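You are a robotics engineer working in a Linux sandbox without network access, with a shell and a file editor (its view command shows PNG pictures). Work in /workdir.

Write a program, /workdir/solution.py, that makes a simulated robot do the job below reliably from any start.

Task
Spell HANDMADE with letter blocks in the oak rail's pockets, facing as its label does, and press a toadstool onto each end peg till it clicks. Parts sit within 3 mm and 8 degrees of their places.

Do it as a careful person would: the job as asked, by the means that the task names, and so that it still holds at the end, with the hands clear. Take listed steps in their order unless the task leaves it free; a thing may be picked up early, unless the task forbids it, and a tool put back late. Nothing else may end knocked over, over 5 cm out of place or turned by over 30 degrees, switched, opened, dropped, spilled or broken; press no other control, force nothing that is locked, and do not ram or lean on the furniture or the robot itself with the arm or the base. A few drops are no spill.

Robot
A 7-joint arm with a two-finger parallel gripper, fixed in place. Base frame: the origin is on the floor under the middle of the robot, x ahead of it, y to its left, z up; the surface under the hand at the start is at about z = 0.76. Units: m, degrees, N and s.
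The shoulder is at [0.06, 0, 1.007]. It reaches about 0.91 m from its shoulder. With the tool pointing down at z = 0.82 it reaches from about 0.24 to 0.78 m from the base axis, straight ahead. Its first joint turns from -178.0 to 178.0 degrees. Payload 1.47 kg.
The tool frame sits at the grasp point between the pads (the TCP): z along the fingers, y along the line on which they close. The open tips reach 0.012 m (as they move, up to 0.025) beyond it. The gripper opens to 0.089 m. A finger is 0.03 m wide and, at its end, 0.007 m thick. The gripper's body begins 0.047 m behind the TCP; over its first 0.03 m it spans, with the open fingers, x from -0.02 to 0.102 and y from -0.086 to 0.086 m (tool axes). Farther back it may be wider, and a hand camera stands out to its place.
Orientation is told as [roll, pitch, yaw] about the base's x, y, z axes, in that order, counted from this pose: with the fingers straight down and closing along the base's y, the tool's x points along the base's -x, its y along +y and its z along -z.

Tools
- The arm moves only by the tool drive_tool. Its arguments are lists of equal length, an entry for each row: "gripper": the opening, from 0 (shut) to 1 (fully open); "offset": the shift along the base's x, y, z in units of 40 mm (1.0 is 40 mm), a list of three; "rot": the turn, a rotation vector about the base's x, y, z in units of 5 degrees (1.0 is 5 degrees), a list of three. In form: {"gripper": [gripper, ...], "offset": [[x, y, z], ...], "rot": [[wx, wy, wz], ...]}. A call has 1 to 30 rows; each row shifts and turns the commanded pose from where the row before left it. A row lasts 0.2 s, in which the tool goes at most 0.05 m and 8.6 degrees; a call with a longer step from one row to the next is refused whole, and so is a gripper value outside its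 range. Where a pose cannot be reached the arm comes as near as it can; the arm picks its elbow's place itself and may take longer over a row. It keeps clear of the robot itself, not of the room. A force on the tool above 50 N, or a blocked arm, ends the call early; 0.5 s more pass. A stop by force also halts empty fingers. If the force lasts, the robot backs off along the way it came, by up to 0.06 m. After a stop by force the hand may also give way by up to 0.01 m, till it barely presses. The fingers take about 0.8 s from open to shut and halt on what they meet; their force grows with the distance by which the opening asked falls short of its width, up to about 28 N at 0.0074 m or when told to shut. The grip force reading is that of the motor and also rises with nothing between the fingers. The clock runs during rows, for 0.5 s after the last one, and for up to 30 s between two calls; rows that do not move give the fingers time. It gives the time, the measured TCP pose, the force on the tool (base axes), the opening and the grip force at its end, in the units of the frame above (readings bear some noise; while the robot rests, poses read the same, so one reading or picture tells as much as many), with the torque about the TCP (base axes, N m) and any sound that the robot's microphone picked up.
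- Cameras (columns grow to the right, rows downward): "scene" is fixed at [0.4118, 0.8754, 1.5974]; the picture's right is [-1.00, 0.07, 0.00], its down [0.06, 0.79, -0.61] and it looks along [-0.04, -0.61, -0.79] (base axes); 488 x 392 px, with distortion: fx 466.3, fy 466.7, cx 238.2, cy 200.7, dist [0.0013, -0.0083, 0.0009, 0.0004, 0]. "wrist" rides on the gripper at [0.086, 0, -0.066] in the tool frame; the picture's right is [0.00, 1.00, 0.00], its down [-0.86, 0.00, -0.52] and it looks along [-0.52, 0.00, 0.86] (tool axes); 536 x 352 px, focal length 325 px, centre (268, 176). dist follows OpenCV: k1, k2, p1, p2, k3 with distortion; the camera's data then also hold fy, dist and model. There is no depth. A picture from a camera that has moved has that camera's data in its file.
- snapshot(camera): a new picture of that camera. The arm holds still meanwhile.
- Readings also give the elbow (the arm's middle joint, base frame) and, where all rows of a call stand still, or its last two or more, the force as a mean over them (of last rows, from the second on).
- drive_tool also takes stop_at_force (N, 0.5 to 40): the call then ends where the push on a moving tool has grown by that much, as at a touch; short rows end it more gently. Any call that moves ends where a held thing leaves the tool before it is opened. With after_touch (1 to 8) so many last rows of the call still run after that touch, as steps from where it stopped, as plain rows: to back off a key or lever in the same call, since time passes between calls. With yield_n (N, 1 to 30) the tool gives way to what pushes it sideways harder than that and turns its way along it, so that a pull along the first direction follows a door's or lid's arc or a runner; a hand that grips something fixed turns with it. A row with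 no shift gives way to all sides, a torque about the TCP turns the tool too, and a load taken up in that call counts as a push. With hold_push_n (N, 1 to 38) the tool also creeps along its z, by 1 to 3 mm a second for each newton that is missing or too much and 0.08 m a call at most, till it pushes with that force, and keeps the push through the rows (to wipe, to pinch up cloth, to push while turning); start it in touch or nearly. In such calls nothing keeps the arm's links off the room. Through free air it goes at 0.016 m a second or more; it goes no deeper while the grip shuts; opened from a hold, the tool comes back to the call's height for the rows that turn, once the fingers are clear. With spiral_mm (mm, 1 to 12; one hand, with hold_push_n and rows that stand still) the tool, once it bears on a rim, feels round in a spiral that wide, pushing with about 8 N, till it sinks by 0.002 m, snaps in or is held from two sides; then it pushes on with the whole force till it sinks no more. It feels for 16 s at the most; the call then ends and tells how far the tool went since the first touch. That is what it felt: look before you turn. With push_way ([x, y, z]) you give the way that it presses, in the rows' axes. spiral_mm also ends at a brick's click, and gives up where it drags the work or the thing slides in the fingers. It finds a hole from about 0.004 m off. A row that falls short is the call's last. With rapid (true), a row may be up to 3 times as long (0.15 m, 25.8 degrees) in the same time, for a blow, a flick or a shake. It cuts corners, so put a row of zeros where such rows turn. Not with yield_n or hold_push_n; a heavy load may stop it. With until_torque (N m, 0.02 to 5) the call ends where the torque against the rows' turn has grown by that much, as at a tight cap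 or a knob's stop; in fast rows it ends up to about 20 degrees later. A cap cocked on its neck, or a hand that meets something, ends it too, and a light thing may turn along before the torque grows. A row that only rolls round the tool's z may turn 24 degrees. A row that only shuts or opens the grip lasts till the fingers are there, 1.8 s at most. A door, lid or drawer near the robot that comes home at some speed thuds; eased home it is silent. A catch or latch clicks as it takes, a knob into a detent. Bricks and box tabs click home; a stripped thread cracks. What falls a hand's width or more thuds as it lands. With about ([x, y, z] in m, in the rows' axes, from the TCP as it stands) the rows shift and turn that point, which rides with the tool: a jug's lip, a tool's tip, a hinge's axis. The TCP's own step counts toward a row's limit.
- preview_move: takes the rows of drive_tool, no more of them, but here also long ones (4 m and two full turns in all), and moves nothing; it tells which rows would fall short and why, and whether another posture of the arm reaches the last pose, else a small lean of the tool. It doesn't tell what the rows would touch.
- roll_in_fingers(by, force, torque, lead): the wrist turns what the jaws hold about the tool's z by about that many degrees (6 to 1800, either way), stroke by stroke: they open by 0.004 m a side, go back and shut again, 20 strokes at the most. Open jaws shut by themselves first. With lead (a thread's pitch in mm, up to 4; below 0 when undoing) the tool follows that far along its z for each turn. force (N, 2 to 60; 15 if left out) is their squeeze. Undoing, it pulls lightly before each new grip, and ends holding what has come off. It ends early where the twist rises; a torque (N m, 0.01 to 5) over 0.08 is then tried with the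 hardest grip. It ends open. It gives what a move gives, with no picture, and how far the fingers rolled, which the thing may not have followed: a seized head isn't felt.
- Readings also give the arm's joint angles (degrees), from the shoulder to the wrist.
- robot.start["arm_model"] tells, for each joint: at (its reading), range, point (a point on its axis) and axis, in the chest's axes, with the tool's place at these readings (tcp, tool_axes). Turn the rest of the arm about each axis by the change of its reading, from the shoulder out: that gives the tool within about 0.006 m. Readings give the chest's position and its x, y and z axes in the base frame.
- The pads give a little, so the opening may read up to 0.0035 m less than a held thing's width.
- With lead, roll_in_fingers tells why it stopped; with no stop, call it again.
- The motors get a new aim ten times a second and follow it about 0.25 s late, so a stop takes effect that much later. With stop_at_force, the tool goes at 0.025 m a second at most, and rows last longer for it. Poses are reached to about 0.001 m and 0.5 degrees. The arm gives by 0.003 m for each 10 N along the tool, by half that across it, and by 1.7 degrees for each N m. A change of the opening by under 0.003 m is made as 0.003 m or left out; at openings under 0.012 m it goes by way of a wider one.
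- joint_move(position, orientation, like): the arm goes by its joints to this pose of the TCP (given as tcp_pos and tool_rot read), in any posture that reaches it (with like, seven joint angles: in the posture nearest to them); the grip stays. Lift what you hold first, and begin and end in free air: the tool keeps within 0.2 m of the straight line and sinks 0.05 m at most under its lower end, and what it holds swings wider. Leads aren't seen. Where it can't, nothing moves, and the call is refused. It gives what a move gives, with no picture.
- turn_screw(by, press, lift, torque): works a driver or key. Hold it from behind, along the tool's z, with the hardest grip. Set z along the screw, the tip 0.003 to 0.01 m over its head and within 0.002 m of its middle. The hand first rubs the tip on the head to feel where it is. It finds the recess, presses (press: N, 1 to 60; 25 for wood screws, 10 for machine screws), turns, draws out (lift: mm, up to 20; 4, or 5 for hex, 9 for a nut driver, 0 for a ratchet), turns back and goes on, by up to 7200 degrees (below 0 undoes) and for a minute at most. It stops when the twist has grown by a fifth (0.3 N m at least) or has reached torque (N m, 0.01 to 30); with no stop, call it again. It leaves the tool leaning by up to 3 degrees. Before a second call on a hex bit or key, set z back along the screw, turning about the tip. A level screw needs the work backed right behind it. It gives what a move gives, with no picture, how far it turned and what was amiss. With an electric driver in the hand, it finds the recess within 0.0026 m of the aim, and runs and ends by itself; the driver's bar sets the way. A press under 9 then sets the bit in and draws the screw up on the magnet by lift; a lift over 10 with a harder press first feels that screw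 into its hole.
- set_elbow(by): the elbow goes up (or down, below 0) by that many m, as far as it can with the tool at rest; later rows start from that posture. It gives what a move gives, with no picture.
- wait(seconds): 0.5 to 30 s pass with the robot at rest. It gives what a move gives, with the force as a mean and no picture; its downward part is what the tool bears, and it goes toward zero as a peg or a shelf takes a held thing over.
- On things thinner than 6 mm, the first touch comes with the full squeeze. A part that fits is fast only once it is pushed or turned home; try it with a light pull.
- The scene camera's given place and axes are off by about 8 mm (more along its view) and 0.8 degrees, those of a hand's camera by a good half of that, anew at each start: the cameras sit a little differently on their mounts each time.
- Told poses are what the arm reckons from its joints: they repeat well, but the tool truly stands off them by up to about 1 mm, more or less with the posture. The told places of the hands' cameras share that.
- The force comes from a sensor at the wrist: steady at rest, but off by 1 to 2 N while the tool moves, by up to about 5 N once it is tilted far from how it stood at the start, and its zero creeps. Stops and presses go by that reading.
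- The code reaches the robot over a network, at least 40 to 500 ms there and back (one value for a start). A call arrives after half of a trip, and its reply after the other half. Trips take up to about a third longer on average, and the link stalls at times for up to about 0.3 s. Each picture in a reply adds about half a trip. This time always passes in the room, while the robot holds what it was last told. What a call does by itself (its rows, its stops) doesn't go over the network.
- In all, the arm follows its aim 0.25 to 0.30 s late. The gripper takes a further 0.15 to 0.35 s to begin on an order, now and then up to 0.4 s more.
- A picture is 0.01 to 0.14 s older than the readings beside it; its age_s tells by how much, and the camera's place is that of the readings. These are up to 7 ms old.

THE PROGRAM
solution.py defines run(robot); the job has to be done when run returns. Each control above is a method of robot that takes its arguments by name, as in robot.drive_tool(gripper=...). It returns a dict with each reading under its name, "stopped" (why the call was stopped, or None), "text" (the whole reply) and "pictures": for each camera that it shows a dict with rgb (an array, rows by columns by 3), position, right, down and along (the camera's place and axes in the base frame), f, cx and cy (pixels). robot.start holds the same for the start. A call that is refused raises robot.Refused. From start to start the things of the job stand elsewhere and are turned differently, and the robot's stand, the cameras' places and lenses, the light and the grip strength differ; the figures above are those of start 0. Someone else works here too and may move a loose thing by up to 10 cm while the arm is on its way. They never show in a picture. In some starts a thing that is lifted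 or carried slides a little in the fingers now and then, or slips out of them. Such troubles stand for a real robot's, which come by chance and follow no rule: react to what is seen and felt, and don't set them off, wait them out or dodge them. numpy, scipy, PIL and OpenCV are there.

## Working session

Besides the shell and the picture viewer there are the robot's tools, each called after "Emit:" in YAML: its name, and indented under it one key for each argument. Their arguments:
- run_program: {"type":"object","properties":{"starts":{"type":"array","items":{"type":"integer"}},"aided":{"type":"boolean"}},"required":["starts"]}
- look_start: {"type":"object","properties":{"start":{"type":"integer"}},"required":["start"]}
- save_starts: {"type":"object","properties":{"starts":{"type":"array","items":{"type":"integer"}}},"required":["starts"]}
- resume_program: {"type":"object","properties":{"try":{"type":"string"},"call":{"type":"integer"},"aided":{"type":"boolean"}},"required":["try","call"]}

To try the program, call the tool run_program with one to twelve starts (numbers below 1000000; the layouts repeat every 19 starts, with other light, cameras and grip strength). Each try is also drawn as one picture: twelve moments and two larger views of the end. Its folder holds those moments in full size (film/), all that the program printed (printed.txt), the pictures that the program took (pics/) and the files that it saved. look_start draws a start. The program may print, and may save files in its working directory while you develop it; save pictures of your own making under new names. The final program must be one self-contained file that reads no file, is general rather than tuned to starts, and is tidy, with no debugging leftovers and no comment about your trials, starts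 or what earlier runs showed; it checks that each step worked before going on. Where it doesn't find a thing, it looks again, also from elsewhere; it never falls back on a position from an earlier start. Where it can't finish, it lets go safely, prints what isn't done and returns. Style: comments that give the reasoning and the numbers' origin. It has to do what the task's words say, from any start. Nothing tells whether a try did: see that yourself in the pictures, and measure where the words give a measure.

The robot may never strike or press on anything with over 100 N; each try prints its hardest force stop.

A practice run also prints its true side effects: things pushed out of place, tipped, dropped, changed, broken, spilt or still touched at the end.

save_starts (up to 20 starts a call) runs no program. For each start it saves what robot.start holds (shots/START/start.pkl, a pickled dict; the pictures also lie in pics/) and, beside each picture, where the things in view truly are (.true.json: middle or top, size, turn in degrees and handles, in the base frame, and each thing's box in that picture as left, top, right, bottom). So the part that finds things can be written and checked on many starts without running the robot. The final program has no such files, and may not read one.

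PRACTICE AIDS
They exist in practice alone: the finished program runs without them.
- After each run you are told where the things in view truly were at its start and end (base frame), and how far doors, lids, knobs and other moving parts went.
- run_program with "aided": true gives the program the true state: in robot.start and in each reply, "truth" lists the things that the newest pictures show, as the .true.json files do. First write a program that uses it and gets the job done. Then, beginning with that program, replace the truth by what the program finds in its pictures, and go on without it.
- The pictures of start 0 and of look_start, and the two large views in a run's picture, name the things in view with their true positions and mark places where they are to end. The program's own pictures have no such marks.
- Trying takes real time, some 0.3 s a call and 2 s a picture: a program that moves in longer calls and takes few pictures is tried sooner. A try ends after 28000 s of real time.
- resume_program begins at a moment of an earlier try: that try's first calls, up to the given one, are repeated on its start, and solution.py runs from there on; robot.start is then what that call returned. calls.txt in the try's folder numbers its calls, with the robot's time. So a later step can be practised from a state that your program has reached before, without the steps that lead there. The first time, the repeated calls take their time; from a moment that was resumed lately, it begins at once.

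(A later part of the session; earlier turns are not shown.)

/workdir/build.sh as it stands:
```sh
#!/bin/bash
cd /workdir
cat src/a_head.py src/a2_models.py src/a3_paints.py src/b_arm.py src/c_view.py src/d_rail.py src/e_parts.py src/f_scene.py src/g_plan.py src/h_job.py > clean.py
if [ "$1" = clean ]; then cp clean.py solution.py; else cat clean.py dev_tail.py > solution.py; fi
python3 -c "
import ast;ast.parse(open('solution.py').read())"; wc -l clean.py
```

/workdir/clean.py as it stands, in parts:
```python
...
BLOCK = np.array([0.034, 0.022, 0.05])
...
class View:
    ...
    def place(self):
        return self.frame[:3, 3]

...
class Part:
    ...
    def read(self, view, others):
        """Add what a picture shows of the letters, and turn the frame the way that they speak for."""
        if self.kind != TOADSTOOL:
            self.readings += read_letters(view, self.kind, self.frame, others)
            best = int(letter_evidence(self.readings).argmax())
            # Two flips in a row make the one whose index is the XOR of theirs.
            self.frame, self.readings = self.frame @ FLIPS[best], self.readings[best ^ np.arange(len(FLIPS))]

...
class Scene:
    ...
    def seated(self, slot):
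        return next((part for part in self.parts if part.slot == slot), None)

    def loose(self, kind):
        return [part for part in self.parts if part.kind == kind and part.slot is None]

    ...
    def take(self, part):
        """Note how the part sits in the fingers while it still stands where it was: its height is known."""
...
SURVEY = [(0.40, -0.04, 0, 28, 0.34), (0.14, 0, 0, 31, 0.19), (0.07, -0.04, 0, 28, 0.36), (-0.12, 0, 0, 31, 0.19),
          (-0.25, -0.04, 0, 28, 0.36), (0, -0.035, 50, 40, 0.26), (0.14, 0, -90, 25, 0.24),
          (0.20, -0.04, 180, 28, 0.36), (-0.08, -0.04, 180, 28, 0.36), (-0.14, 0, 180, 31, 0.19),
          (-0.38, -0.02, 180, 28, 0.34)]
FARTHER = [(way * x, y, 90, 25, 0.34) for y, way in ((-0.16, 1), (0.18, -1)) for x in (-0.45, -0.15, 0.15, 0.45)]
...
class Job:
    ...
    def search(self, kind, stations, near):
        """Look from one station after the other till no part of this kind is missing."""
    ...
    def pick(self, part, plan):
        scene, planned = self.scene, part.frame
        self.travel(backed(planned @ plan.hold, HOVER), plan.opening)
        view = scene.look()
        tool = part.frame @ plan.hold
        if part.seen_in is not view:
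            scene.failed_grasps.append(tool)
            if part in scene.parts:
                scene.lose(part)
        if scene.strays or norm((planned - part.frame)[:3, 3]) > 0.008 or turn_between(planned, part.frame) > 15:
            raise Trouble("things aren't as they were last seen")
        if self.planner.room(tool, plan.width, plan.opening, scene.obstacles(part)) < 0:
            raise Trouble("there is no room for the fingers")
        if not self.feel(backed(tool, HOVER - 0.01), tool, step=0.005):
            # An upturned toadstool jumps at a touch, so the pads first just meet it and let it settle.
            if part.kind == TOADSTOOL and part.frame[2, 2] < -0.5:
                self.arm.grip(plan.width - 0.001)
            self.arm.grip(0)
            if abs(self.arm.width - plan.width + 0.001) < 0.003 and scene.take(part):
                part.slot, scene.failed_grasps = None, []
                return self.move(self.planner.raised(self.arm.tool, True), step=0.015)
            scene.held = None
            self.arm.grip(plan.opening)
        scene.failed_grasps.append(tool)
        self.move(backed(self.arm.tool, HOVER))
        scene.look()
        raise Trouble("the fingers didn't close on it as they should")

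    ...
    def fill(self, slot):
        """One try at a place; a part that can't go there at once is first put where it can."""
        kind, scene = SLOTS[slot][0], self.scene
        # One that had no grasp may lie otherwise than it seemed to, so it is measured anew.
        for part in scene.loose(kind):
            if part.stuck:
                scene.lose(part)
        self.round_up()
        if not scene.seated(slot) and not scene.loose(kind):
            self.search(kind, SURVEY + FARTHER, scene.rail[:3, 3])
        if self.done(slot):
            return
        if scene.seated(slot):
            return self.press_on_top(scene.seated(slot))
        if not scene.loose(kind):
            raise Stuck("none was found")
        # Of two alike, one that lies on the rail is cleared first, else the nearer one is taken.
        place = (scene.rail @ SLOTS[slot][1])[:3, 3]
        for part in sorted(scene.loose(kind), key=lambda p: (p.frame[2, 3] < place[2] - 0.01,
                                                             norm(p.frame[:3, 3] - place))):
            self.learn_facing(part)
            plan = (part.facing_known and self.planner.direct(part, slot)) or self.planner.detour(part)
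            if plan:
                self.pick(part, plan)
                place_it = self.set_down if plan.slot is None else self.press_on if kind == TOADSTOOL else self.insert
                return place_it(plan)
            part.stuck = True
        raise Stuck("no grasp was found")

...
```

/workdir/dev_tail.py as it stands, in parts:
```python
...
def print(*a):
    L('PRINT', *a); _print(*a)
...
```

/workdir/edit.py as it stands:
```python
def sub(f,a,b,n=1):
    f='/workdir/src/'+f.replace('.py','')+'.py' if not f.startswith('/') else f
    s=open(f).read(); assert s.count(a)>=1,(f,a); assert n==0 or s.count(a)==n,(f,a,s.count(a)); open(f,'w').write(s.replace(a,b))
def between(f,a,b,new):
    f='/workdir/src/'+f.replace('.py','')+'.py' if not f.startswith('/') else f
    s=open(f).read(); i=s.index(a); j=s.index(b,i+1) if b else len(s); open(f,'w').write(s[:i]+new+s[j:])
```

```bash
cd /workdir && cat src/f_scene.py; cat src/a_head.py
```

```text
# ---------------------------------------------------------------- what is known of the table

MAP_SPAN, MAP_CELL = 1.0, 0.005      # the map of bare cloth, about the robot's base
MAP_CELLS = np.dstack(np.meshgrid(*[np.arange(-MAP_SPAN, MAP_SPAN + MAP_CELL / 2, MAP_CELL)] * 2))
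CLOSE = 0.26                         # from nearer than this a part is over 40 px tall


# agreeing: for each of the rail's own edge points; crosswise: the same for its short edges alone;
# worth: the points of rail and seated parts that agree, less twice those that don't.
RailFit = collections.namedtuple("RailFit", "frame agreeing crosswise worth")


def on_map(image, points):
    cells = np.round((np.clip(points[..., :2], -MAP_SPAN, MAP_SPAN) + MAP_SPAN) / MAP_CELL).astype(int)
    return image[cells[..., 1], cells[..., 0]]


class Part:
    def __init__(self, kind, frame):
        self.kind, self.frame = kind, frame
        self.slot = None             # its index in SLOTS while it sits there
        self.distance = np.inf       # of the camera that last measured it
        self.readings = np.zeros((len(FLIPS), len(FACES), 2))
        self.seen_in = None          # the last view that bore it out
        self.stuck = False           # whether no grasp was found for it

    def read(self, view, others):
        """Add what a picture shows of the letters, and turn the frame the way that they speak for."""
        if self.kind != TOADSTOOL:
            self.readings += read_letters(view, self.kind, self.frame, others)
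            best = int(letter_evidence(self.readings).argmax())
            # Two flips in a row make the one whose index is the XOR of theirs.
            self.frame, self.readings = self.frame @ FLIPS[best], self.readings[best ^ np.arange(len(FLIPS))]

    @property
    def facing_known(self):
        evidence = letter_evidence(self.readings)
        return self.kind == TOADSTOOL or (evidence[0] > 0.15 and evidence[0] - evidence[1:].max() > 0.3)


class Scene:
    """The rail and the parts, kept up to date by every picture of the wrist camera."""

    def __init__(self, arm):
        self.arm = arm
        self.mount = np.eye(4)
        self.table = TABLE_Z
        self.rail = None
        self.rail_lost = False
        self.parts = []
        self.strays = []             # (kind, place) of parts that have gone missing and not been looked for yet
        self.failed_grasps = []      # tool poses, since the last grasp that worked
        self.held = None             # the part in the fingers
        self.in_hand = None          # and its pose in the tool's frame
        self.sightings = np.zeros(MAP_CELLS.shape)    # for each cell: pictures with and without cloth there
        self.cloth = np.zeros(MAP_CELLS.shape[:2], bool)

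    def seated(self, slot):
        return next((part for part in self.parts if part.slot == slot), None)

    def loose(self, kind):
        return [part for part in self.parts if part.kind == kind and part.slot is None]

    def lacks(self, kind):
        return sum(part.kind == kind for part in self.parts) < max(1, sum(wanted == kind for wanted, _ in SLOTS))

    def lose(self, part):
        self.parts.remove(part)
        self.strays.append((part.kind, part.frame[:3, 3]))

    def let_go(self):
        """The held part has left the fingers, and has to be looked for."""
        self.held.frame = self.arm.tool @ self.in_hand
        self.lose(self.held)
        self.held = None

    def solids(self, *without):
        return [solid for part in self.parts if part not in without for solid in solids(part.kind, part.frame)]

    def obstacles(self, *without):
        return [rail_box(self.rail)] + self.solids(*without)

    def picture(self):
        picture = self.arm.robot.snapshot(camera="wrist")["pictures"]["wrist"]
        if self.held:
            self.held.frame = self.arm.tool @ self.in_hand
        return View(picture, self.mount, finger_boxes(self.arm.width, self.arm.tool))

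    def look(self):
        view = self.picture()
        if self.held:
            self.follow_held(view)
        self.follow_rail(view)
        self.follow_parts(view)
        return view

    def move_rail(self, rail):
        for part in self.parts:
            if part.slot is not None:
                part.frame = rail @ inverse(self.rail) @ part.frame
        self.rail = rail

    def fit_rail(self, views, guess, reaches):
        """Refit the rail by its own edges and by those of the parts that sit in it."""
        seated = [(part, inverse(self.rail) @ part.frame) for part in self.parts if part.slot is not None]
        loose = self.solids(*(part for part, _ in seated))

        def measure(rail, reach):
            boxes = [solids(part.kind, rail @ place) for part, place in seated]
            edges = [rail_edges(view, rail, reach, sum(boxes, loose)) for view in views]
            for view, (k, (part, place)) in itertools.product(views, enumerate(seated)):
                others = sum(boxes[:k] + boxes[k + 1:], loose + [rail_box(rail)])
                edges += part_edges(view, part.kind, rail @ place, reach, others)
            return edges

        guess = pose(guess[:3, :3], [*guess[:2, 3], self.table + RAIL[2]])
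        rail, edges = fit(guess, measure, freedom((3, 3, 0.4), (0.01, 0.01, 0.7)), reaches)
        agreeing = np.concatenate([e.agreeing() for e in edges[:len(views)]])
        along, across = abs(np.concatenate([e.gradients for e in edges[:len(views)]]) @ rail[:3, :2]).T
        return RailFit(pose(rot_z(heading(rail[:3, 0])), rail[:3, 3]), agreeing, agreeing[along > across],
                       sum(3 * e.agreeing().sum() - 2 * len(e.points) for e in edges))

    def follow_rail(self, view):
        """The rail lies loose, and the arm's own error differs from pose to pose, so near views refit it."""
        rail, agreeing, crosswise, _ = self.fit_rail([view], self.rail, (7, 5, 3, 2))
        near = box_distance(view.place, rail_box(self.rail)) < 0.2
        # A short piece of the rail tells its place just there, which is of use only with the hand over it.
        overhead = (abs(apply(inverse(self.rail), self.arm.tool[:3, 3])[:2]) < RAIL[:2] / 2 + 0.02).all()
        # A slide along the rail leaves its long edges where they were.
        slid = overhead and self.held and len(crosswise) >= 10 and crosswise.mean() < 0.45
        if slid or (len(agreeing) > 40 and agreeing.mean() < 0.4):
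            self.rail_lost = True
        elif near and len(agreeing) > (20 if overhead else 70) and agreeing.mean() > 0.65:
            self.move_rail(rail)

    def fit_held(self, view, guess, shifts, turns):
        return fit_part([view], self.held.kind, guess, freedom(shifts, turns), (7, 5, 3, 2),
                        self.obstacles(self.held), self.arm.tool[:3, :3])

    def take(self, part):
        """Note how the part sits in the fingers while it still stands where it was: its height is known."""
        if part.kind == TOADSTOOL:      # it is SUNK no longer
            part.frame = shifted(part.frame, UP * max(0, self.table - apply(part.frame, CAP_HULL)[:, 2].min()))
        self.held, self.in_hand = part, inverse(self.arm.tool) @ part.frame
        view = self.picture()
        # The closing jaws have centred and squared it.
        closing = self.in_hand[:3, abs(self.in_hand[1, :3]).argmax()]
        squared = np.eye(3) if part.kind == TOADSTOOL else levelling(closing, np.sign(closing[1]) * np.eye(3)[1])
        guess = self.arm.tool @ pose(squared @ self.in_hand[:3, :3], self.in_hand[:3, 3] * [1, 0, 1])
        part.frame, share, _ = self.fit_held(view, guess, (2.5, 1.5, 0.2), (0.2, 0.2, 0.3))
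        self.in_hand = inverse(self.arm.tool) @ part.frame
        return share > GOOD_FIT or cover(view, part.kind, part.frame, self.obstacles(part))[1] > 0.35

    def follow_held(self, view):
        """Measure the held part anew: it may have slid or swung between the pads."""
        part, tool, covering = self.held, self.arm.tool, Covering([view], self.held.kind)
        axes, place = self.in_hand[:3, :3], self.in_hand[:3, 3]

        def merit(fitted):
            """Agreeing edges, and a letter where it belongs: a swing hardly changes a block's outline.

            Most holds stay as they are, so a swing or a slide has to explain clearly more."""
            frame, share, count = fitted
            letter = 0 if part.kind == TOADSTOOL else letter_evidence(read_letters(view, part.kind, frame)).max()
            change = inverse(tool) @ frame
            swing, slide = norm(turn_of(change[:3, :3] @ axes.T)), abs(change[2, 3] - place[2])
            return share ** 3 * count * np.exp(3 * letter) / (1 + swing / 60 + 0.25 * ramp(slide, 0, 0.0015))

        def guess(slide):
            swung = [tool @ pose(rot_y(swing) @ axes, place + [0, 0, slide]) for swing in range(-24, 25, 4)]
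            lettered = [frame for start in swung for frame in on_letter(view, part.kind, start)]
            across = (shifted(start, x * tool[:3, 0]) for start in swung[::2] for x in np.arange(-4, 5) * 0.003)
            return covering.best(lettered or list(across), 1)[0]

        kept, fits = self.fit_held(view, part.frame, (2, 1.5, 0.3), (0.1, 0.3, 0.1)), []
        # Where the fingers leave only one edge in view (some 40 points), many poses would fit it.
        if kept[1] < 0.75 or kept[2] > 45:
            # The distance along the fingers is what a picture tells least well, so each one gets its own guess.
            starts = [part.frame, *map(guess, np.arange(-0.009, 0.0241, 0.003))]
            fits = [self.fit_held(view, start, (2, 1.5, 2), (0.2, 2, 0.3)) for start in starts]
        part.frame = max([kept] + [fitted for fitted in fits if fitted[1] > GOOD_FIT], key=merit)[0]
        self.in_hand = inverse(tool) @ part.frame

    def foot_height(self):
        """How far the held part's lowest point is over the rail's top."""
        return apply(self.arm.tool @ self.in_hand, hull_points(self.held.kind))[:, 2].min() - self.rail[2, 3]

    def foot_touches(self, height):
        """A touch tells the held part's distance from the camera better than a picture does."""
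        frame = self.arm.tool @ self.in_hand
        sight = apply(frame, [0, 0, -BLOCK[2] / 2]) - apply(self.arm.tool, CAMERA)
        self.in_hand = inverse(self.arm.tool) @ shifted(frame, sight * (height - self.foot_height()) / sight[2])

    def follow_parts(self, view):
        for part in [p for p in self.parts if p is not self.held]:
            others = self.obstacles(part)
            shown, painted = cover(view, part.kind, part.frame, others)
            distance = norm(part.frame[:3, 3] - view.place)
            if shown < 0.5 or distance > 0.45 or (part.slot is not None and self.rail_lost):
                continue
            frame, share, count = fit_part([view], part.kind, part.frame, ON_TABLE, (6, 4, 3, 2), others)
            if share > GOOD_FIT and count > 25:
                if part.slot is None and (distance < part.distance or (distance < CLOSE and shown > 0.9)):
                    part.frame, part.distance = frame, distance
                part.seen_in = view
                part.read(view, others)
            elif part.slot is not None:
                # Something unknown may lean over it; it is gone only if what lies behind it shows,
                # and then most likely with the whole rail.
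                if painted < 0.25 and sum(cover(view, part.kind, part.frame, others, paint)[1]
                                          for paint in ("wood", "cloth")) > 0.4:
                    self.lose(part)
                    self.rail_lost = True
            elif painted < (0.6 if distance < CLOSE and shown > 0.9 and share < 0.45 else 0.25):
                self.lose(part)
        for kind, frame in standing_parts(view, self.table, self.obstacles()):
            # A lying toadstool can pass for a standing one: where a grasp has failed, one picture isn't enough.
            if all(norm((frame - other)[:2, 3]) > 0.02 for other in [p.frame for p in self.parts] + self.failed_grasps):
                self.add(kind, frame, [view])
        self.map_cloth(view)

    def map_cloth(self, view):
        """Bare cloth shows in most pictures; beside a tall thing or under its rim, only in those from one side."""
        # Far off, or at under 35 degrees, it is seen too flatly to be mapped.
        near = np.linalg.norm(MAP_CELLS - view.place[:2], axis=2) < min(0.45, 1.4 * (view.place[2] - self.table))
        points = np.c_[MAP_CELLS[near], np.full(near.sum(), self.table)]
        shown, bare = view.shows(points, self.obstacles()), view.sample(view.paint("cloth"), view.project(points)) > 0.5
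        self.sightings[near] += np.c_[shown & bare, shown & ~bare]
        # The median takes out the specks that glare leaves on the weave.
        self.cloth = cv2.medianBlur(np.uint8(self.sightings[..., 0] > 3 * self.sightings[..., 1]), 5) > 0

    def identify(self, kind, views, place):
        """Add the part of this kind that the pictures show near a place, however it lies, and tell if they do."""
        others = self.solids()
        patches = [min(paint_patches(view, kind, self.table, others), key=lambda p: norm(p - place), default=None)
                   for view in views]
        # A part on the rail is 50 mm over the patches' level, so each picture may put it that far off.
        seen = [(view, p) for view, p in zip(views, patches) if p is not None and norm(p - place) < 0.1]
        if not seen:
            return False
        frame, share = any_pose(views, kind, crossing(*zip(*seen)), others, self.rail)
        flat = resting(kind, levelled(frame[:3, :3]), frame[:3, 3], self.table)
        if norm((flat - frame)[:3, 3]) < 0.003 and turn_between(flat, frame) < 7:
            frame, share, _ = fit_part(views, kind, flat, ON_TABLE, (5, 4, 3, 2), self.obstacles())
        painted = max(cover(view, kind, frame, self.obstacles())[1] for view in views)
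        found = share > GOOD_FIT and painted > {TOADSTOOL: 0.65, "M": 0.35}.get(kind, 0.45)
        if found:
            self.add(kind, frame, views)
        return found

    def add(self, kind, frame, views):
        part = Part(kind, frame)
        for view in views:
            part.distance = min(part.distance, norm(frame[:3, 3] - view.place))
            part.read(view, self.obstacles())
        # It may be in its place already; a toadstool that hasn't clicked stands up to 3 mm higher.
        for slot, (wanted, seat) in enumerate(SLOTS):
            off = inverse(self.rail @ seat) @ part.frame
            if wanted == kind and not self.seated(slot) and norm(off[:3, 3]) < 0.004 and off[2, 2] > 0.995:
                part.slot = slot
        self.parts.append(part)


"""Spell HANDMADE in the oak rail and press a toadstool onto each of its end pegs.

The scene camera gives the rail's rough place. Wrist pictures from all sides then give its exact
pose, the wrist camera's true mount and the parts, by fitting models to their edges. Each part is
measured again before it is grasped, in the fingers and after it is let go. Blocks go in by touch,
toadstools till they click. What has been moved, or has slipped and tumbled, is looked for anew.

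Units are metres, degrees and newtons; poses are 4 x 4 matrices in the robot's base frame.
"""

import collections
import contextlib
import functools
import itertools

import cv2
import numpy as np
from scipy.spatial.transform import Rotation

# ---------------------------------------------------------------- geometry helpers

UP = np.array([0.0, 0.0, 1.0])
DOWN = np.diag([-1.0, 1.0, -1.0])   # tool axes at roll = pitch = yaw = 0


def turn(vector):
    """Rotation matrix of a rotation vector given in degrees."""
    return cv2.Rodrigues(np.radians(np.asarray(vector, float)))[0]


def turn_of(matrix):
    return Rotation.from_matrix(matrix).as_rotvec(degrees=True)


def rot_x(angle):
    return turn([angle, 0, 0])


def rot_y(angle):
    return turn([0, angle, 0])


def rot_z(angle):
    return turn([0, 0, angle])


def pose(axes=np.eye(3), place=(0, 0, 0)):
    matrix = np.eye(4)
    matrix[:3, :3], matrix[:3, 3] = axes, place
    return matrix


def inverse(frame):
    return pose(frame[:3, :3].T, -frame[:3, :3].T @ frame[:3, 3])


def apply(frame, points):
    return np.asarray(points, float) @ frame[:3, :3].T + frame[:3, 3]


def shifted(frame, by):
    return pose(frame[:3, :3], frame[:3, 3] + by)


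def norm(vector):
    return float(np.linalg.norm(vector))


def unit(vectors):
    return vectors / np.maximum(np.linalg.norm(vectors, axis=-1, keepdims=True), 1e-12)


def heading(vector):
    return float(np.degrees(np.arctan2(vector[1], vector[0])))


def angle_between(a, b):
    return float(np.degrees(np.arccos(np.clip(unit(a) @ unit(b), -1, 1))))


def turn_between(a, b):
    """Degrees by which one frame is turned against another."""
    return norm(turn_of(a[:3, :3].T @ b[:3, :3]))


def levelling(axis, goal):
    """The shortest turn that takes one direction into another."""
    return turn(unit(np.cross(axis, goal)) * angle_between(axis, goal))
```

```bash
cd /workdir && cat > t60.py <<'EOF'
import re,glob,collections
rows=[]
for f in sorted(glob.glob('runs/0[34]*_start*/log.txt')):
    L=open(f).read().split('\n')
    for i,l in enumerate(L):
        m=re.match(r' PICK (\w+) .* w ([\d.]+) ([\d.]+) tilt (\d+)->(\d+)',l)
        if m:
            w=None; res='ok'
            for k in L[i+1:i+25]:
                g=re.search(r' w ([\d.]+) g ([\d.]+)',k)
                if g and float(g.group(2))>10 and w is None: w=float(g.group(1))
                if k.startswith('PRINT'): res=k[6:]; break
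                if k.startswith((' INSERT',' SET_DOWN',' PRESS_ON',' PICK')): break
            rows.append((f.split('/')[1],m.group(1),float(m.group(2)),w,res,m.group(4)))
c=collections.defaultdict(list)
for r in rows:
    if r[3]: c[(r[1]=='toadstool',r[2])].append(round((r[3]-r[2])*1000,1))
import numpy as np
for k,v in c.items(): print(k,len(v),np.percentile(v,[0,2,10,50,90,98,100]))
for r in rows:
    if "didn't close" in r[4]: print(r)
EOF
python3 t60.py; grep -n "PRINT\|DROP\|IDENTIFIED H" runs/045_start20/log.txt | cut -c1-170
```

```text
(False, 0.022) 247 [-0.2 -0.2 -0.1  0.   0.1  0.1  0.1]
(True, 0.038) 61 [-0.9 -0.9 -0.8 -0.5 -0.3 -0.2 -0.2]
(False, 0.034) 27 [-0.1   -0.1   -0.1    0.     0.     0.192  0.4  ]
(True, 0.022) 8 [-0.5   -0.486 -0.43   0.6    0.8    0.8    0.8  ]
(False, 0.05) 15 [-0.1   -0.072  0.     0.     2.8    3.16   3.3  ]
('039_start12', 'toadstool', 0.038, None, "toadstool: the fingers didn't close on it as they should", '0')
('039_start8', 'toadstool', 0.038, None, "toadstool: the fingers didn't close on it as they should", '88')
('039_start9', 'toadstool', 0.038, None, "toadstool: the fingers didn't close on it as they should", '93')
('040_start5', 'toadstool', 0.038, None, "toadstool: the fingers didn't close on it as they should", '92')
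('040_start5', 'toadstool', 0.038, None, "toadstool: the fingers didn't close on it as they should", '92')
('040_start5', 'toadstool', 0.038, None, "toadstool: the fingers didn't close on it as they should", '70')
('041_start17', 'A', 0.022, None, "A: the fingers didn't close on it as they should", '0')
('041_start17', 'A', 0.022, None, "A: the fingers didn't close on it as they should", '0')
('041_start17', 'A', 0.022, None, "A: the fingers didn't close on it as they should", '0')
('041_start17', 'A', 0.034, None, "A: the fingers didn't close on it as they should", '0')
('041_start17', 'A', 0.034, None, "A: the fingers didn't close on it as they should", '90')
('041_start17', 'A', 0.034, None, "A: the fingers didn't close on it as they should", '90')
('041_start17', 'A', 0.034, None, "A: the fingers didn't close on it as they should", '90')
('041_start3', 'A', 0.034, None, "A: the fingers didn't close on it as they should", '90')
('041_start3', 'A', 0.034, None, "A: the fingers didn't close on it as they should", '90')
('041_start3', 'A', 0.034, None, "A: the fingers didn't close on it as they should", '90')
('043_start1', 'N', 0.034, None, "N: the fingers didn't close on it as they should", '90')
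('043_start1', 'N', 0.034, None, "N: the fingers didn't close on it as they should", '90')
('043_start1', 'N', 0.034, None, "N: the fingers didn't close on it as they should", '90')
('043_start1', 'N', 0.034, None, "N: the fingers didn't close on it as they should", '90')
('043_start13', 'A', 0.022, None, "A: the fingers didn't close on it as they should", '90')
('043_start13', 'A', 0.022, None, "A: the fingers didn't close on it as they should", '90')
('043_start13', 'A', 0.022, None, "A: the fingers didn't close on it as they should", '90')
('045_start26', 'M', 0.05, 0.0528, "M: the fingers didn't close on it as they should", '90')
('045_start26', 'M', 0.05, 0.0528, "M: the fingers didn't close on it as they should", '90')
('045_start26', 'M', 0.05, 0.0528, "M: the fingers didn't close on it as they should", '90')
('045_start26', 'M', 0.05, 0.0528, "M: the fingers didn't close on it as they should", '90')
('045_start26', 'M', 0.05, 0.0533, "M: the fingers didn't close on it as they should", '87')
('045_start37', 'E', 0.034, None, "E: the fingers didn't close on it as they should", '90')
('045_start37', 'E', 0.034, None, "E: the fingers didn't close on it as they should", '90')
('045_start37', 'E', 0.034, None, "E: the fingers didn't close on it as they should", '90')
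66:DROP H row 13 of 21
67:PRINT H: it slipped out of the fingers
84:    IDENTIFIED H None [-69.2  54.8 -13.3][ 18.6 -91.6 -26. ] err [-1.3  0.1 16.1] yaw -147/-141 tilt 92/90
95:PRINT H: it isn't where it was
112:    IDENTIFIED H None [-68.7  55.1 -15.2][ 17.6 -91.5 -24.7] err [-0.9  0.1 14.1] yaw -146/-141 tilt 92/90
123:PRINT H: it isn't where it was
140:    IDENTIFIED H None [-69.3  54.8 -13.8][ 17.9 -92.3 -25.2] err [-1.5  0.2 15.5] yaw -148/-141 tilt 93/90
151:PRINT H: it isn't where it was
168:    IDENTIFIED H None [-69.3  54.6 -14.1][24.4 82.9 16.9] err [-1.5  0.1 15.2] yaw 30/-141 tilt 86/90
179:PRINT H: it isn't where it was
196:    IDENTIFIED H None [-69.   54.8 -13.3][ 18.7 -92.3 -24.9] err [-1.2  0.1 16.1] yaw -148/-141 tilt 93/90
207:PRINT H: it isn't where it was
224:    IDENTIFIED H None [-68.7  54.7 -13.9][ 18.3 -91.8 -25.8] err [-1.1  0.1 15.3] yaw -147/-141 tilt 93/90
247:PRINT H: things aren't as they were last seen
264:    IDENTIFIED H None [-68.7  54.9 -13.8][ 18.2 -91.7 -25.6] err [-1.1  0.1 15.2] yaw -147/-141 tilt 92/90
305:DROP N row 14 of 23
306:PRINT N: it slipped out of the fingers
346:PRINT N: it slipped out of the fingers
378:DROP N row 6 of 9
379:PRINT N: it slipped out of the fingers
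440:DROP N row 20 of 27
441:PRINT N: it slipped out of the fingers
523:PRINT D: it slipped out of the fingers
545:    IDENTIFIED H None [-69.1  54.7 -14.3][ 18.  -91.8 -25.1] err [-1.3  0.3 15. ] yaw -147/-141 tilt 93/90
720:    IDENTIFIED H None [-69.2  54.6 -14.8][ 18.7 -92.  -25.8] err [-1.   0.3 14.9] yaw -147/-141 tilt 93/90
731:PRINT H: it isn't where it was
748:    IDENTIFIED H None [-69.6  54.3 -15.3][23.8 81.8 17.3] err [-1.3  0.5 14.5] yaw 28/-141 tilt 85/90
759:PRINT H: it isn't where it was
776:    IDENTIFIED H None [-69.2  54.3 -14.5][ 18.6 -91.3 -25.6] err [-0.9  0.1 15. ] yaw -146/-141 tilt 92/90
787:PRINT H: it isn't where it was
801:    IDENTIFIED H None [-67.5  53.4 -28.6][ 59.  -62.5 -73.2] err [-0.4 -1.9  1.2] yaw -137/-141 tilt 79/90
1014:PRINT HANDMADE is spelt and both toadstools have clicked home.
```

```bash
cd /workdir && python3 - <<'EOF'
from edit import *
sub('h_job', """            if abs(self.arm.width - plan.width + 0.001) < 0.003 and scene.take(part):
""", """            # The pads give by up to 3.5 mm. A block taken by its ends may stay askew, and so be 5 mm longer.
            spare = 0.005 if plan.width == BLOCK[2] else 0.002
            if -0.004 < self.arm.width - plan.width < spare and scene.take(part):
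""")
EOF
./build.sh; awk '$0 ~ /2[23][0-9]\.[0-9]/' runs/045_start26/calls.txt | cut -c1-140 | head -20; head -3 runs/045_start26/calls.txt | cut -c1-200; cat dev_tail.py | head -120
```

```text
2095 clean.py
100 222.2 s drive_tool
101 224.5 s drive_tool
102 226.1 s drive_tool
103 231.7 s drive_tool
104 232.0 s snapshot
105 235.0 s drive_tool
106 235.3 s snapshot
457 1222.7 s drive_tool
458 1225.8 s drive_tool
459 1226.1 s snapshot
460 1230.5 s drive_tool
461 1230.8 s snapshot
462 1233.0 s drive_tool
463 1236.3 s drive_tool
464 1238.0 s drive_tool
465 1239.6 s drive_tool
1 3.6 s joint_move
2 4.0 s snapshot
3 8.7 s drive_tool


# ================= development logging =================
import pickle, time, traceback
_log = open('log.txt', 'w'); _pics = []
np.set_printoptions(suppress=True, precision=2, linewidth=220)
_NAMES = {'red':'H','blue':'A','green':'N','orange':'D','purple':'M','pink':'E','teal':'F','black':'W','wooden':'toadstool'}
_print = print
_state = {}
def L(*a):
    _print(*a, file=_log, flush=True)
def print(*a):
    L('PRINT', *a); _print(*a)
def _rel(frame):
    sc = _state['job'].scene
    f = inverse(sc.rail) @ frame if sc.rail is not None else frame
    return '%s%s' % (np.round(f[:3, 3] * 1000, 1), np.round(turn_of(f[:3, :3]), 1))
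def _wrap(cls, name, before=None, after=None):
    f = getattr(cls, name)
    def g(self, *a, **k):
        if before: before(self, *a, **k)
        r = f(self, *a, **k)
        if after: after(self, r, *a, **k)
        return r
    setattr(cls, name, g)
def _drove(arm, r, offsets, turns, **k):
    sc = _state['job'].scene; rp = arm.reply; _state['calls'] += 1
    extra = [l for l in rp['text'].split('\n') if l.startswith(('heard', 'out of'))]
    L('    go t=%.1f n=%d %s' % (rp['time'], len(offsets), k or ''), 'tcp', np.round(arm.tool[:3, 3] * 1000, 1), 'F', rp['wrist_force'], 'w', rp['gripper_width'], 'g', rp['gripper_force'], 'J', np.round(rp['joint angles'])[[2, 4, 6]].astype(int),
      ('held ' + _rel(arm.tool @ sc.in_hand)) if sc.held else '', (r or '')[:110], *extra)
_drive = Arm.drive
def _drive2(arm, offsets, turns, **k):
    r = 'RAISED'
    try:
        r = _drive(arm, offsets, turns, **k); return r
    finally: _drove(arm, r, offsets, turns, **k)
Arm.drive = _drive2
class _Robot:
    def __init__(s, r): s._r = r
    def __getattr__(s, n): return getattr(s._r, n)
    def snapshot(s, camera):
        r = s._r.snapshot(camera=camera); _state['truth'] = r.get('truth', [])
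        job = _state['job']; sc = job.scene
        p = dict(r['pictures'][camera]); p['rgb'] = cv2.imencode('.png', np.asarray(p['rgb']))[1]
        _pics.append(dict(camera=camera, pic=p, truth=r.get('truth'), tool=job.arm.tool, width=job.arm.width, mount=sc.mount, rail=sc.rail,
                          parts=[(q.kind, q.frame, q.slot, q is sc.held) for q in sc.parts], in_hand=sc.in_hand))
        L('  PIC', len(_pics) - 1, camera)
        return r
def _true(kind, frame):
    c = [t for t in _state.get('truth') or [] if ('letter' in t['name'] or 'toad' in t['name']) and _NAMES[t['name'].split()[0]] == kind]
    if not c: return ''
    t = min(c, key=lambda t: norm(t['centre'] - frame[:3, 3]))
    return 'err %s yaw %.0f/%.0f tilt %.0f/%s' % (np.round((frame[:3, 3] - t['centre']) * 1000, 1), heading(frame[:3, 0]), t['yaw'], angle_between(frame[:3, 2], UP), t.get('tilt'))
def _parts(sc):
    for p in sc.parts:
        e = letter_evidence(p.readings)
        L('   part', p.kind, p.slot, _rel(p.frame), 'margin %.2f' % (e[0] - e[1:].max()), 'd %.2f' % p.distance)
def _railfit(sc, r, views, guess, reaches):
    L('    railfit', _rel(r[0]), 'share %.2f n %d cross %.2f n %d worth %d' % (r[1].sum() / max(len(r[1]), 1), len(r[1]), r[2].sum() / max(len(r[2]), 1), len(r[2]), r[3]))
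_wrap(Scene, 'fit_rail', after=_railfit)
def _held_before(sc, view): _state['ih'] = sc.in_hand
def _held(sc, r, view):
    d = sc.in_hand[:3, 3] - _state['ih'][:3, 3]
    L('    held', sc.held.kind, 'slid', np.round(d * 1000, 1), np.round(turn_of(sc.in_hand[:3, :3] @ _state['ih'][:3, :3].T), 1), 'share %.2f' % _state['share'].get(sc.held.frame.tobytes(), -1), _true(sc.held.kind, sc.held.frame))
_state['share'] = {}
_wrap(Scene, 'fit_held', after=lambda sc, r, *a: _state['share'].update({r[0].tobytes(): r[1]}))
_wrap(Scene, 'follow_held', _held_before, _held)
_wrap(Scene, 'take', lambda sc, part: _state.update(ih=inverse(sc.arm.tool) @ part.frame), _held)
def _fp_before(sc, view): _state['before'] = list(sc.parts)
def _fp(sc, r, view):
    for p in _state['before']:
        if p not in sc.parts: L('    GONE', p.kind, p.slot, _rel(p.frame))
    for p in sc.parts:
        if p not in _state['before']: L('    NEW', p.kind, _rel(p.frame))
_wrap(Scene, 'follow_parts', _fp_before, _fp)
_wrap(Job, 'survey', after=lambda j, r: (L('SURVEY rail', j.scene.rail[:3, 3] * 1000, heading(j.scene.rail[:3, 0]), 'mount', j.scene.mount[:3, 3] * 1000, turn_of(j.scene.mount[:3, :3])), _parts(j.scene)))
_wrap(Job, 'fill', before=lambda j, slot: L('FILL', slot, SLOTS[slot][0], 'cpu %.0f' % time.process_time()))
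_wrap(Job, 'pick', before=lambda j, part, plan: L(' PICK', part.kind, _rel(part.frame), 'lean %.0f->%.0f' % (lean_of(part.frame @ plan.hold), lean_of(plan.goal @ plan.hold)), 'w', plan.width, plan.opening, 'tilt %.0f->%.0f' % (angle_between(part.frame[:3, 2], UP), angle_between(plan.goal[:3, 2], UP)), 'goal', _rel(plan.goal), plan.slot, 'cpu %.0f' % time.process_time()))
for _n in ('insert', 'press_on', 'set_down', 'release', 'search', 'find_rail_again', 'inspect', 'press_on_top', 'examine', 'put_back', 'straighten', 'restore'):
    if hasattr(Job, _n): _wrap(Job, _n, before=lambda j, *a, _n=_n, **k: L(' ' + _n.upper()))
_fit_part = fit_part
def fit_part(views, kind, frame, sigma, reaches=(4, 3, 2), *a, **k):
    r = _fit_part(views, kind, frame, sigma, reaches, *a, **k)
    import sys
    who = sys._getframe(1).f_code.co_name
    if who in ('release',): L('   FIT', who, kind, _rel(r[0]), 'moved', np.round((r[0] - frame)[:3, 3] * 1000, 1), 'share %.2f n %d' % r[1:], _true(kind, r[0]))
    return r
def _added(sc, r, kind, frame, views):
    p = sc.parts[-1]
    if len(views) > 1: L('    IDENTIFIED', kind, p.slot, _rel(p.frame), _true(kind, p.frame))
_wrap(Scene, 'add', after=_added)
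_wrap(Arm, 'could_go', after=lambda a, r, *f: r or L('    refused', np.round(a.polar(f[1]), 2)))
_wrap(Job, '__init__', after=lambda j, r, robot: _state.update(job=j, calls=0))
_run = run
def run(robot):
    try:
        _run(_Robot(robot))
    except Exception:
        L(traceback.format_exc()); _print(traceback.format_exc()[-600:])
    L('END cpu %.0f' % time.process_time()); _parts(_state['job'].scene)
    pickle.dump(_pics, open('pics.pkl', 'wb'))
```

Emit:
resume_program:
  try: "045_start26"
  call: 102
  aided: true

```text
start 26: the program ran to its end; ended at 1279 s after 458 calls; force stops 0; side effects: none; picture: runs/046_start26/film.png
truly, at the start (base frame, m): oak sign rail middle [0.392, 0.449, 0.785], turned -45.0 degrees; red letter block middle [0.542, 0.423, 0.785], turned -124.0 degrees; blue letter block middle [0.083, 0.557, 0.785], turned -82.0 degrees; green letter block middle [0.204, 0.516, 0.785], turned 120.0 degrees; orange letter block middle [0.468, 0.172, 0.785], turned 127.0 degrees; purple letter block middle [0.415, 0.526, 0.785], turned 96.0 degrees; blue letter block middle [0.407, 0.303, 0.785], turned -137.0 degrees; orange letter block middle [0.157, 0.464, 0.785], turned -85.0 degrees; pink letter block middle [0.563, 0.114, 0.785], turned 72.0 degrees; wooden toadstool middle [0.156, 0.687, 0.783], turned 136.0 degrees; wooden toadstool middle [0.458, 0.269, 0.783], turned -151.0 degrees; teal letter block middle [0.261, 0.368, 0.785], turned -65.0 degrees; blue gift card middle [0.608, 0.46, 0.76], turned -54.0 degrees; cream gift card middle [0.491, 0.548, 0.76], turned -31.0 degrees; weighing bowl middle [0.711, 0.329, 0.783], turned -45.0 degrees; bag of carded green buttons middle [0.394, 0.656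, 0.765], turned -31.0 degrees
truly, at the end (base frame, m): oak sign rail middle [0.393, 0.449, 0.785], turned -45.0 degrees; red letter block middle [0.284, 0.559, 0.813], turned -44.0 degrees; blue letter block middle [0.315, 0.528, 0.813], turned -44.0 degrees; green letter block middle [0.347, 0.496, 0.813], turned -45.0 degrees; orange letter block middle [0.47, 0.371, 0.813], turned -46.0 degrees; purple letter block middle [0.409, 0.434, 0.813], turned -45.0 degrees; blue letter block middle [0.439, 0.402, 0.813], turned -45.0 degrees; orange letter block middle [0.377, 0.466, 0.813], turned -45.0 degrees; pink letter block middle [0.502, 0.34, 0.813], turned -45.0 degrees; wooden toadstool middle [0.25, 0.593, 0.824], turned 170.0 degrees; wooden toadstool middle [0.536, 0.305, 0.824], turned -76.0 degrees; teal letter block middle [0.261, 0.368, 0.785], turned -65.0 degrees; black letter block middle [0.113, 0.594, 0.785], turned -39.0 degrees; cream gift card middle [0.491, 0.548, 0.76], turned -31.0 degrees; bag of carded green buttons middle [0.394, 0.656, 0.765], turned -31.0 degrees
A: it slipped out of the fingers
D: something is in the way
D: something is in the way
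D: something is in the way
D: something is in the way
D: something is in the way
D: something is in the way
D: something is in the way
HANDMADE is spelt and both toadstools have clicked home.
```

```bash
cd /workdir && grep -n "PRINT\|PICK\|IDENTIFIED\|SURVEY\|^FILL" runs/046_start26/log.txt | cut -c1-190; grep -n -A12 "SURVEY" runs/046_start26/log.txt | cut -c1-150
```

```text
35:SURVEY rail [391.29 448.55 799.48] -45.05466049700856 mount [5.29 0.55 2.51] [ 0.45  0.12 -0.3 ]
43:FILL 0 H cpu 14
61:    IDENTIFIED H 0 [-154.4   -0.1   13.4][-1.8  0.9  0.5] err [-1.7 -0.6  0.2] yaw -45/-44 tilt 2/0
62:FILL 1 A cpu 18
63: PICK A [114.  -92.7 -15.4][ -0.1   0.  -91.6] lean 0->0 w 0.022 0.03 tilt 0->0 goal [-110.    0.   13.][0. 0. 0.] 1 cpu 18
74:PRINT A: it slipped out of the fingers
76:FILL 1 A cpu 18
105:    IDENTIFIED A 1 [-110.9    0.1   13. ][-0.6  1.5  1. ] err [-1.9 -1.2 -0.1] yaw -44/-44 tilt 2/0
106:FILL 2 N cpu 24
125:    IDENTIFIED N 2 [-65.9   0.3  12.6][-1.6  2.2  0.3] err [-1.9 -0.8 -0.5] yaw -45/-45 tilt 3/0
126:FILL 3 D cpu 28
130: PICK D [ 248.7 -143.4  -15.5][ -0.    0.  171.5] lean 0->0 w 0.022 0.038 tilt 0->0 goal [-22.   0.  13.][0. 0. 0.] 3 cpu 29
145:PRINT D: something is in the way
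182:FILL 3 D cpu 34
183: PICK D [-167.6 -119.6  -14.8][-0.   0.  -0.3] lean 0->0 w 0.022 0.038 tilt 0->0 goal [-22.   0.  13.][0. 0. 0.] 3 cpu 34
199:PRINT D: something is in the way
236:FILL 3 D cpu 39
237: PICK D [-169.1 -119.7  -15.1][ 0.   0.  -0.5] lean 0->0 w 0.022 0.038 tilt 0->0 goal [-22.   0.  13.][0. 0. 0.] 3 cpu 40
252:PRINT D: something is in the way
289:FILL 3 D cpu 45
290: PICK D [-168.7 -119.4  -15.3][-0.   0.  -0.9] lean 0->0 w 0.022 0.038 tilt 0->0 goal [-22.   0.  13.][0. 0. 0.] 3 cpu 45
305:PRINT D: something is in the way
342:FILL 3 D cpu 50
343: PICK D [-168.8 -120.4  -15.1][-0.   0.  -0.7] lean 0->0 w 0.022 0.038 tilt 0->0 goal [-22.   0.  13.][0. 0. 0.] 3 cpu 50
358:PRINT D: something is in the way
395:FILL 3 D cpu 56
396: PICK D [-167.5 -118.6  -15.1][-0.  -0.  -0.9] lean 0->0 w 0.022 0.038 tilt 0->0 goal [-22.   0.  13.][0. 0. 0.] 3 cpu 56
411:PRINT D: something is in the way
448:FILL 3 D cpu 61
449: PICK D [-167.1 -117.9  -14.8][-0.   0.  -1.1] lean 0->0 w 0.022 0.038 tilt 0->0 goal [-22.   0.  13.][0. 0. 0.] 3 cpu 61
464:PRINT D: something is in the way
501:FILL 4 M cpu 67
520:    IDENTIFIED M None [ 15.   56.  -23.7][  6.2 -92.  -22.7] err [2.  1.3 0.1] yaw -150/-55 tilt 91/90
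539: PICK M [ 14.3  52.8 -22.6][  7.8 -91.7 -21.1] lean 1->18 w 0.05 0.066 tilt 91->90 goal [306.4 -37.1 -23. ][-18.4 -88.6 -18.4] None cpu 92
564:FILL 4 M cpu 94
577: PICK M [306.7 -39.3 -23.3][109.9 -30.2 109.9] lean 40->50 w 0.022 0.038 tilt 90->0 goal [370.   -2.8 -15.3][  -0.   -0. -180.] None cpu 97
602:FILL 4 M cpu 99
603: PICK M [368.4  -3.8 -15.3][  0.    0.  179.8] lean 0->0 w 0.022 0.038 tilt 0->0 goal [22.  0. 13.][0. 0. 0.] 4 cpu 99
631:FILL 5 A cpu 101
632: PICK A [ 94. -84. -16.][ -0.1  -0.  -83.8] lean 0->0 w 0.022 0.038 tilt 0->0 goal [66.  0. 13.][0. 0. 0.] 5 cpu 101
660:FILL 6 D cpu 104
661: PICK D [-167.8 -120.2  -14.8][-0.   0.  -0.9] lean 0->0 w 0.022 0.038 tilt 0->0 goal [110.   0.  13.][0. 0. 0.] 6 cpu 104
689:FILL 7 E cpu 106
690: PICK E [ 358.6 -114.2  -15.1][  0.    0.1 117.3] lean 0->0 w 0.022 0.038 tilt 0->0 goal [154.   0.  13.][0. 0. 0.] 7 cpu 106
729:FILL 3 D cpu 111
745:    IDENTIFIED D 3 [-23.    0.7  12.6][-0.4  0.8  0.4] err [-1.7 -0.6  0.3] yaw -45/-45 tilt 1/0
757:FILL 8 toadstool cpu 117
758: PICK toadstool [-336.5    0.3  -17.7][-0.  -0.  45.2] lean 0->0 w 0.038 0.054 tilt 0->0 goal [-203.     0.    23.5][ 0.  0. 80.] 8 cpu 118
797:FILL 9 toadstool cpu 120
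798: PICK toadstool [173.9 -81.4 -16.6][-0.   0.  45.2] lean 0->0 w 0.038 0.054 tilt 0->0 goal [203.   -0.   23.5][  0.   0. 120.] 9 cpu 122
845:PRINT HANDMADE is spelt and both toadstools have clicked home.
35:SURVEY rail [391.29 448.55 799.48] -45.05466049700856 mount [5.29 0.55 2.51] [ 0.45  0.12 -0.3 ]
36-   part E None [ 357.8 -115.9  -15.1][  0.    0.  116.5] margin 0.29 d 0.34
37-   part D None [ 249.1 -142.4  -15. ][  0.    0.  172.6] margin 0.13 d 0.33
38-   part A None [113.9 -93.4 -15. ][ -0.    0.  -91.5] margin 1.16 d 0.21
39-   part toadstool None [174.3 -82.2 -16.5][ 0.   0.  45.1] margin 0.00 d 0.23
40-   part F None [ -34.9 -151.   -15.1][ -0.    0.  -19.5] margin 0.52 d 0.23
41-   part W None [-299.7  -96.1  -15. ][-0.   0.   6.3] margin 0.48 d 0.31
42-   part toadstool None [-335.1    0.2  -16.5][ 0.   0.  45.1] margin 0.00 d 0.34
43-FILL 0 H cpu 14
44- SEARCH
45-    go t=288.9 n=24  tcp [ 591.8  192.  1027. ] F [-0.5, -0.1, -0.1] w 0.0883 g 0.1 J [   1    2 -116]  
46-  PIC 13 wrist
47-    go t=292.6 n=7  tcp [481.  357.9 896.5] F [-0.3, -0.2, 0.3] w 0.0883 g 0.1 J [  8  -3 -92]  
```

```bash
cd /workdir && sed -n 539,563p runs/046_start26/log.txt | cut -c1-190; python3 - <<'EOF'
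from edit import *
sub('h_job', """        if not scene.seated(slot) and not scene.loose(kind):
            self.search(kind, SURVEY + FARTHER, scene.rail[:3, 3])
""", """        # Of two alike, both have to be known: the one that is missing may be in this very place.
        if not scene.seated(slot):
            self.search(kind, SURVEY + FARTHER, scene.rail[:3, 3])
""")
EOF
./build.sh
```

```text
 PICK M [ 14.3  52.8 -22.6][  7.8 -91.7 -21.1] lean 1->18 w 0.05 0.066 tilt 91->90 goal [306.4 -37.1 -23. ][-18.4 -88.6 -18.4] None cpu 92
    go t=859.2 n=15  tcp [440.6 480.  852.2] F [-0.3, 0.2, -0.1] w 0.0655 g 0.0 J [-14   8   0]  
  PIC 111 wrist
    railfit [0.  0.3 0.3][0.  0.  0.2] share 0.86 n 151 cross 1.00 n 25 worth 112
    go t=864.0 n=16 {'stop_at_force': 3.5} tcp [439.  476.4 787.1] F [-0.3, 0.2, -0.1] w 0.0655 g 0.0 J [-15  11  -1]  
    go t=866.0 n=1  tcp [439.1 476.5 787.6] F [-0.1, 0.3, 0.1] w 0.0533 g 25.5 J [-15  11  -1]  
  PIC 112 wrist
    held M slid [-0.6 -0.6  0. ] [  0.    0.  -10.6] share 0.32 err [-3.7 -3.  -0.5] yaw -137/134 tilt 91/90
    go t=869.5 n=10  tcp [439.  476.6 908.6] F [-0.1, 0.2, -0.5] w 0.0533 g 25.3 J [-15   7   1] held [13.5 48.5 97.8][ 15.6 -90.3 -13. ] 
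 SET_DOWN
    go t=872.9 n=13  tcp [589.4 207.3 909.4] F [0.3, 0.4, -0.2] w 0.0533 g 25.6 J [-23  13  -8] held [306.4 -38.6 100.8][-18.5 -88.6 -18.2] 
  PIC 113 wrist
    held M slid [-0.2  0.9  0.1] [-0.  -0.1  0. ] share 0.33 err [-4.4 -1.1  0.5] yaw 19/19 tilt 90/87
    railfit [-1.2  0.2 -0.3][ 0.   0.  -0.2] share 1.00 n 59 cross 1.00 n 19 worth 59
    go t=880.1 n=26 {'stop_at_force': 3.5} tcp [589.4 207.2 793.4] F [0.2, 0.3, -0.1] w 0.0528 g 25.5 J [-23  16  -9] held [307.2 -39.2 -15.3][-18.8 -88.9 -18.7] 
  PIC 114 wrist
    held M slid [ 0.7 -0.1  0.1] [-0.  0.  0.] share 0.29 err [-3.8 -1.9  0.2] yaw 118/20 tilt 90/87
    railfit [ 0.   0.  -0.3][0. 0. 0.] share 0.00 n 1 cross 0.00 n 1 worth -2
    go t=882.7 n=18 {'stop_at_force': 3.5} tcp [589.6 207.2 790.5] F [0.5, 0.4, 0.5] w 0.0528 g 26.0 J [-22  16  -9] held [307.5 -38.4 -18.5][-18.8 -89.  -18.7] stopped in row 4: the force o
 RELEASE
    go t=884.1 n=1  tcp [589.5 207.2 790.5] F [0.3, 0.5, 0.2] w 0.0655 g 0.1 J [-22  16  -9]  
    go t=886.2 n=6  tcp [608.1 214.5 852.1] F [0.2, 0.5, 0.2] w 0.0655 g 0.1 J [-22  15  -8]  
  PIC 115 wrist
    railfit [-1.4 -0.7 -0.2][0. 0. 0.] share 0.97 n 35 cross 1.00 n 14 worth 32
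   FIT release M [306.4 -39.8 -23.3][-23.9 -87.7 -23.9] moved [-0.7 -0.9 -0. ] share 0.94 n 136 err [-2.4 -1.1 -0.5] yaw 15/104 tilt 90/90
2096 clean.py
```

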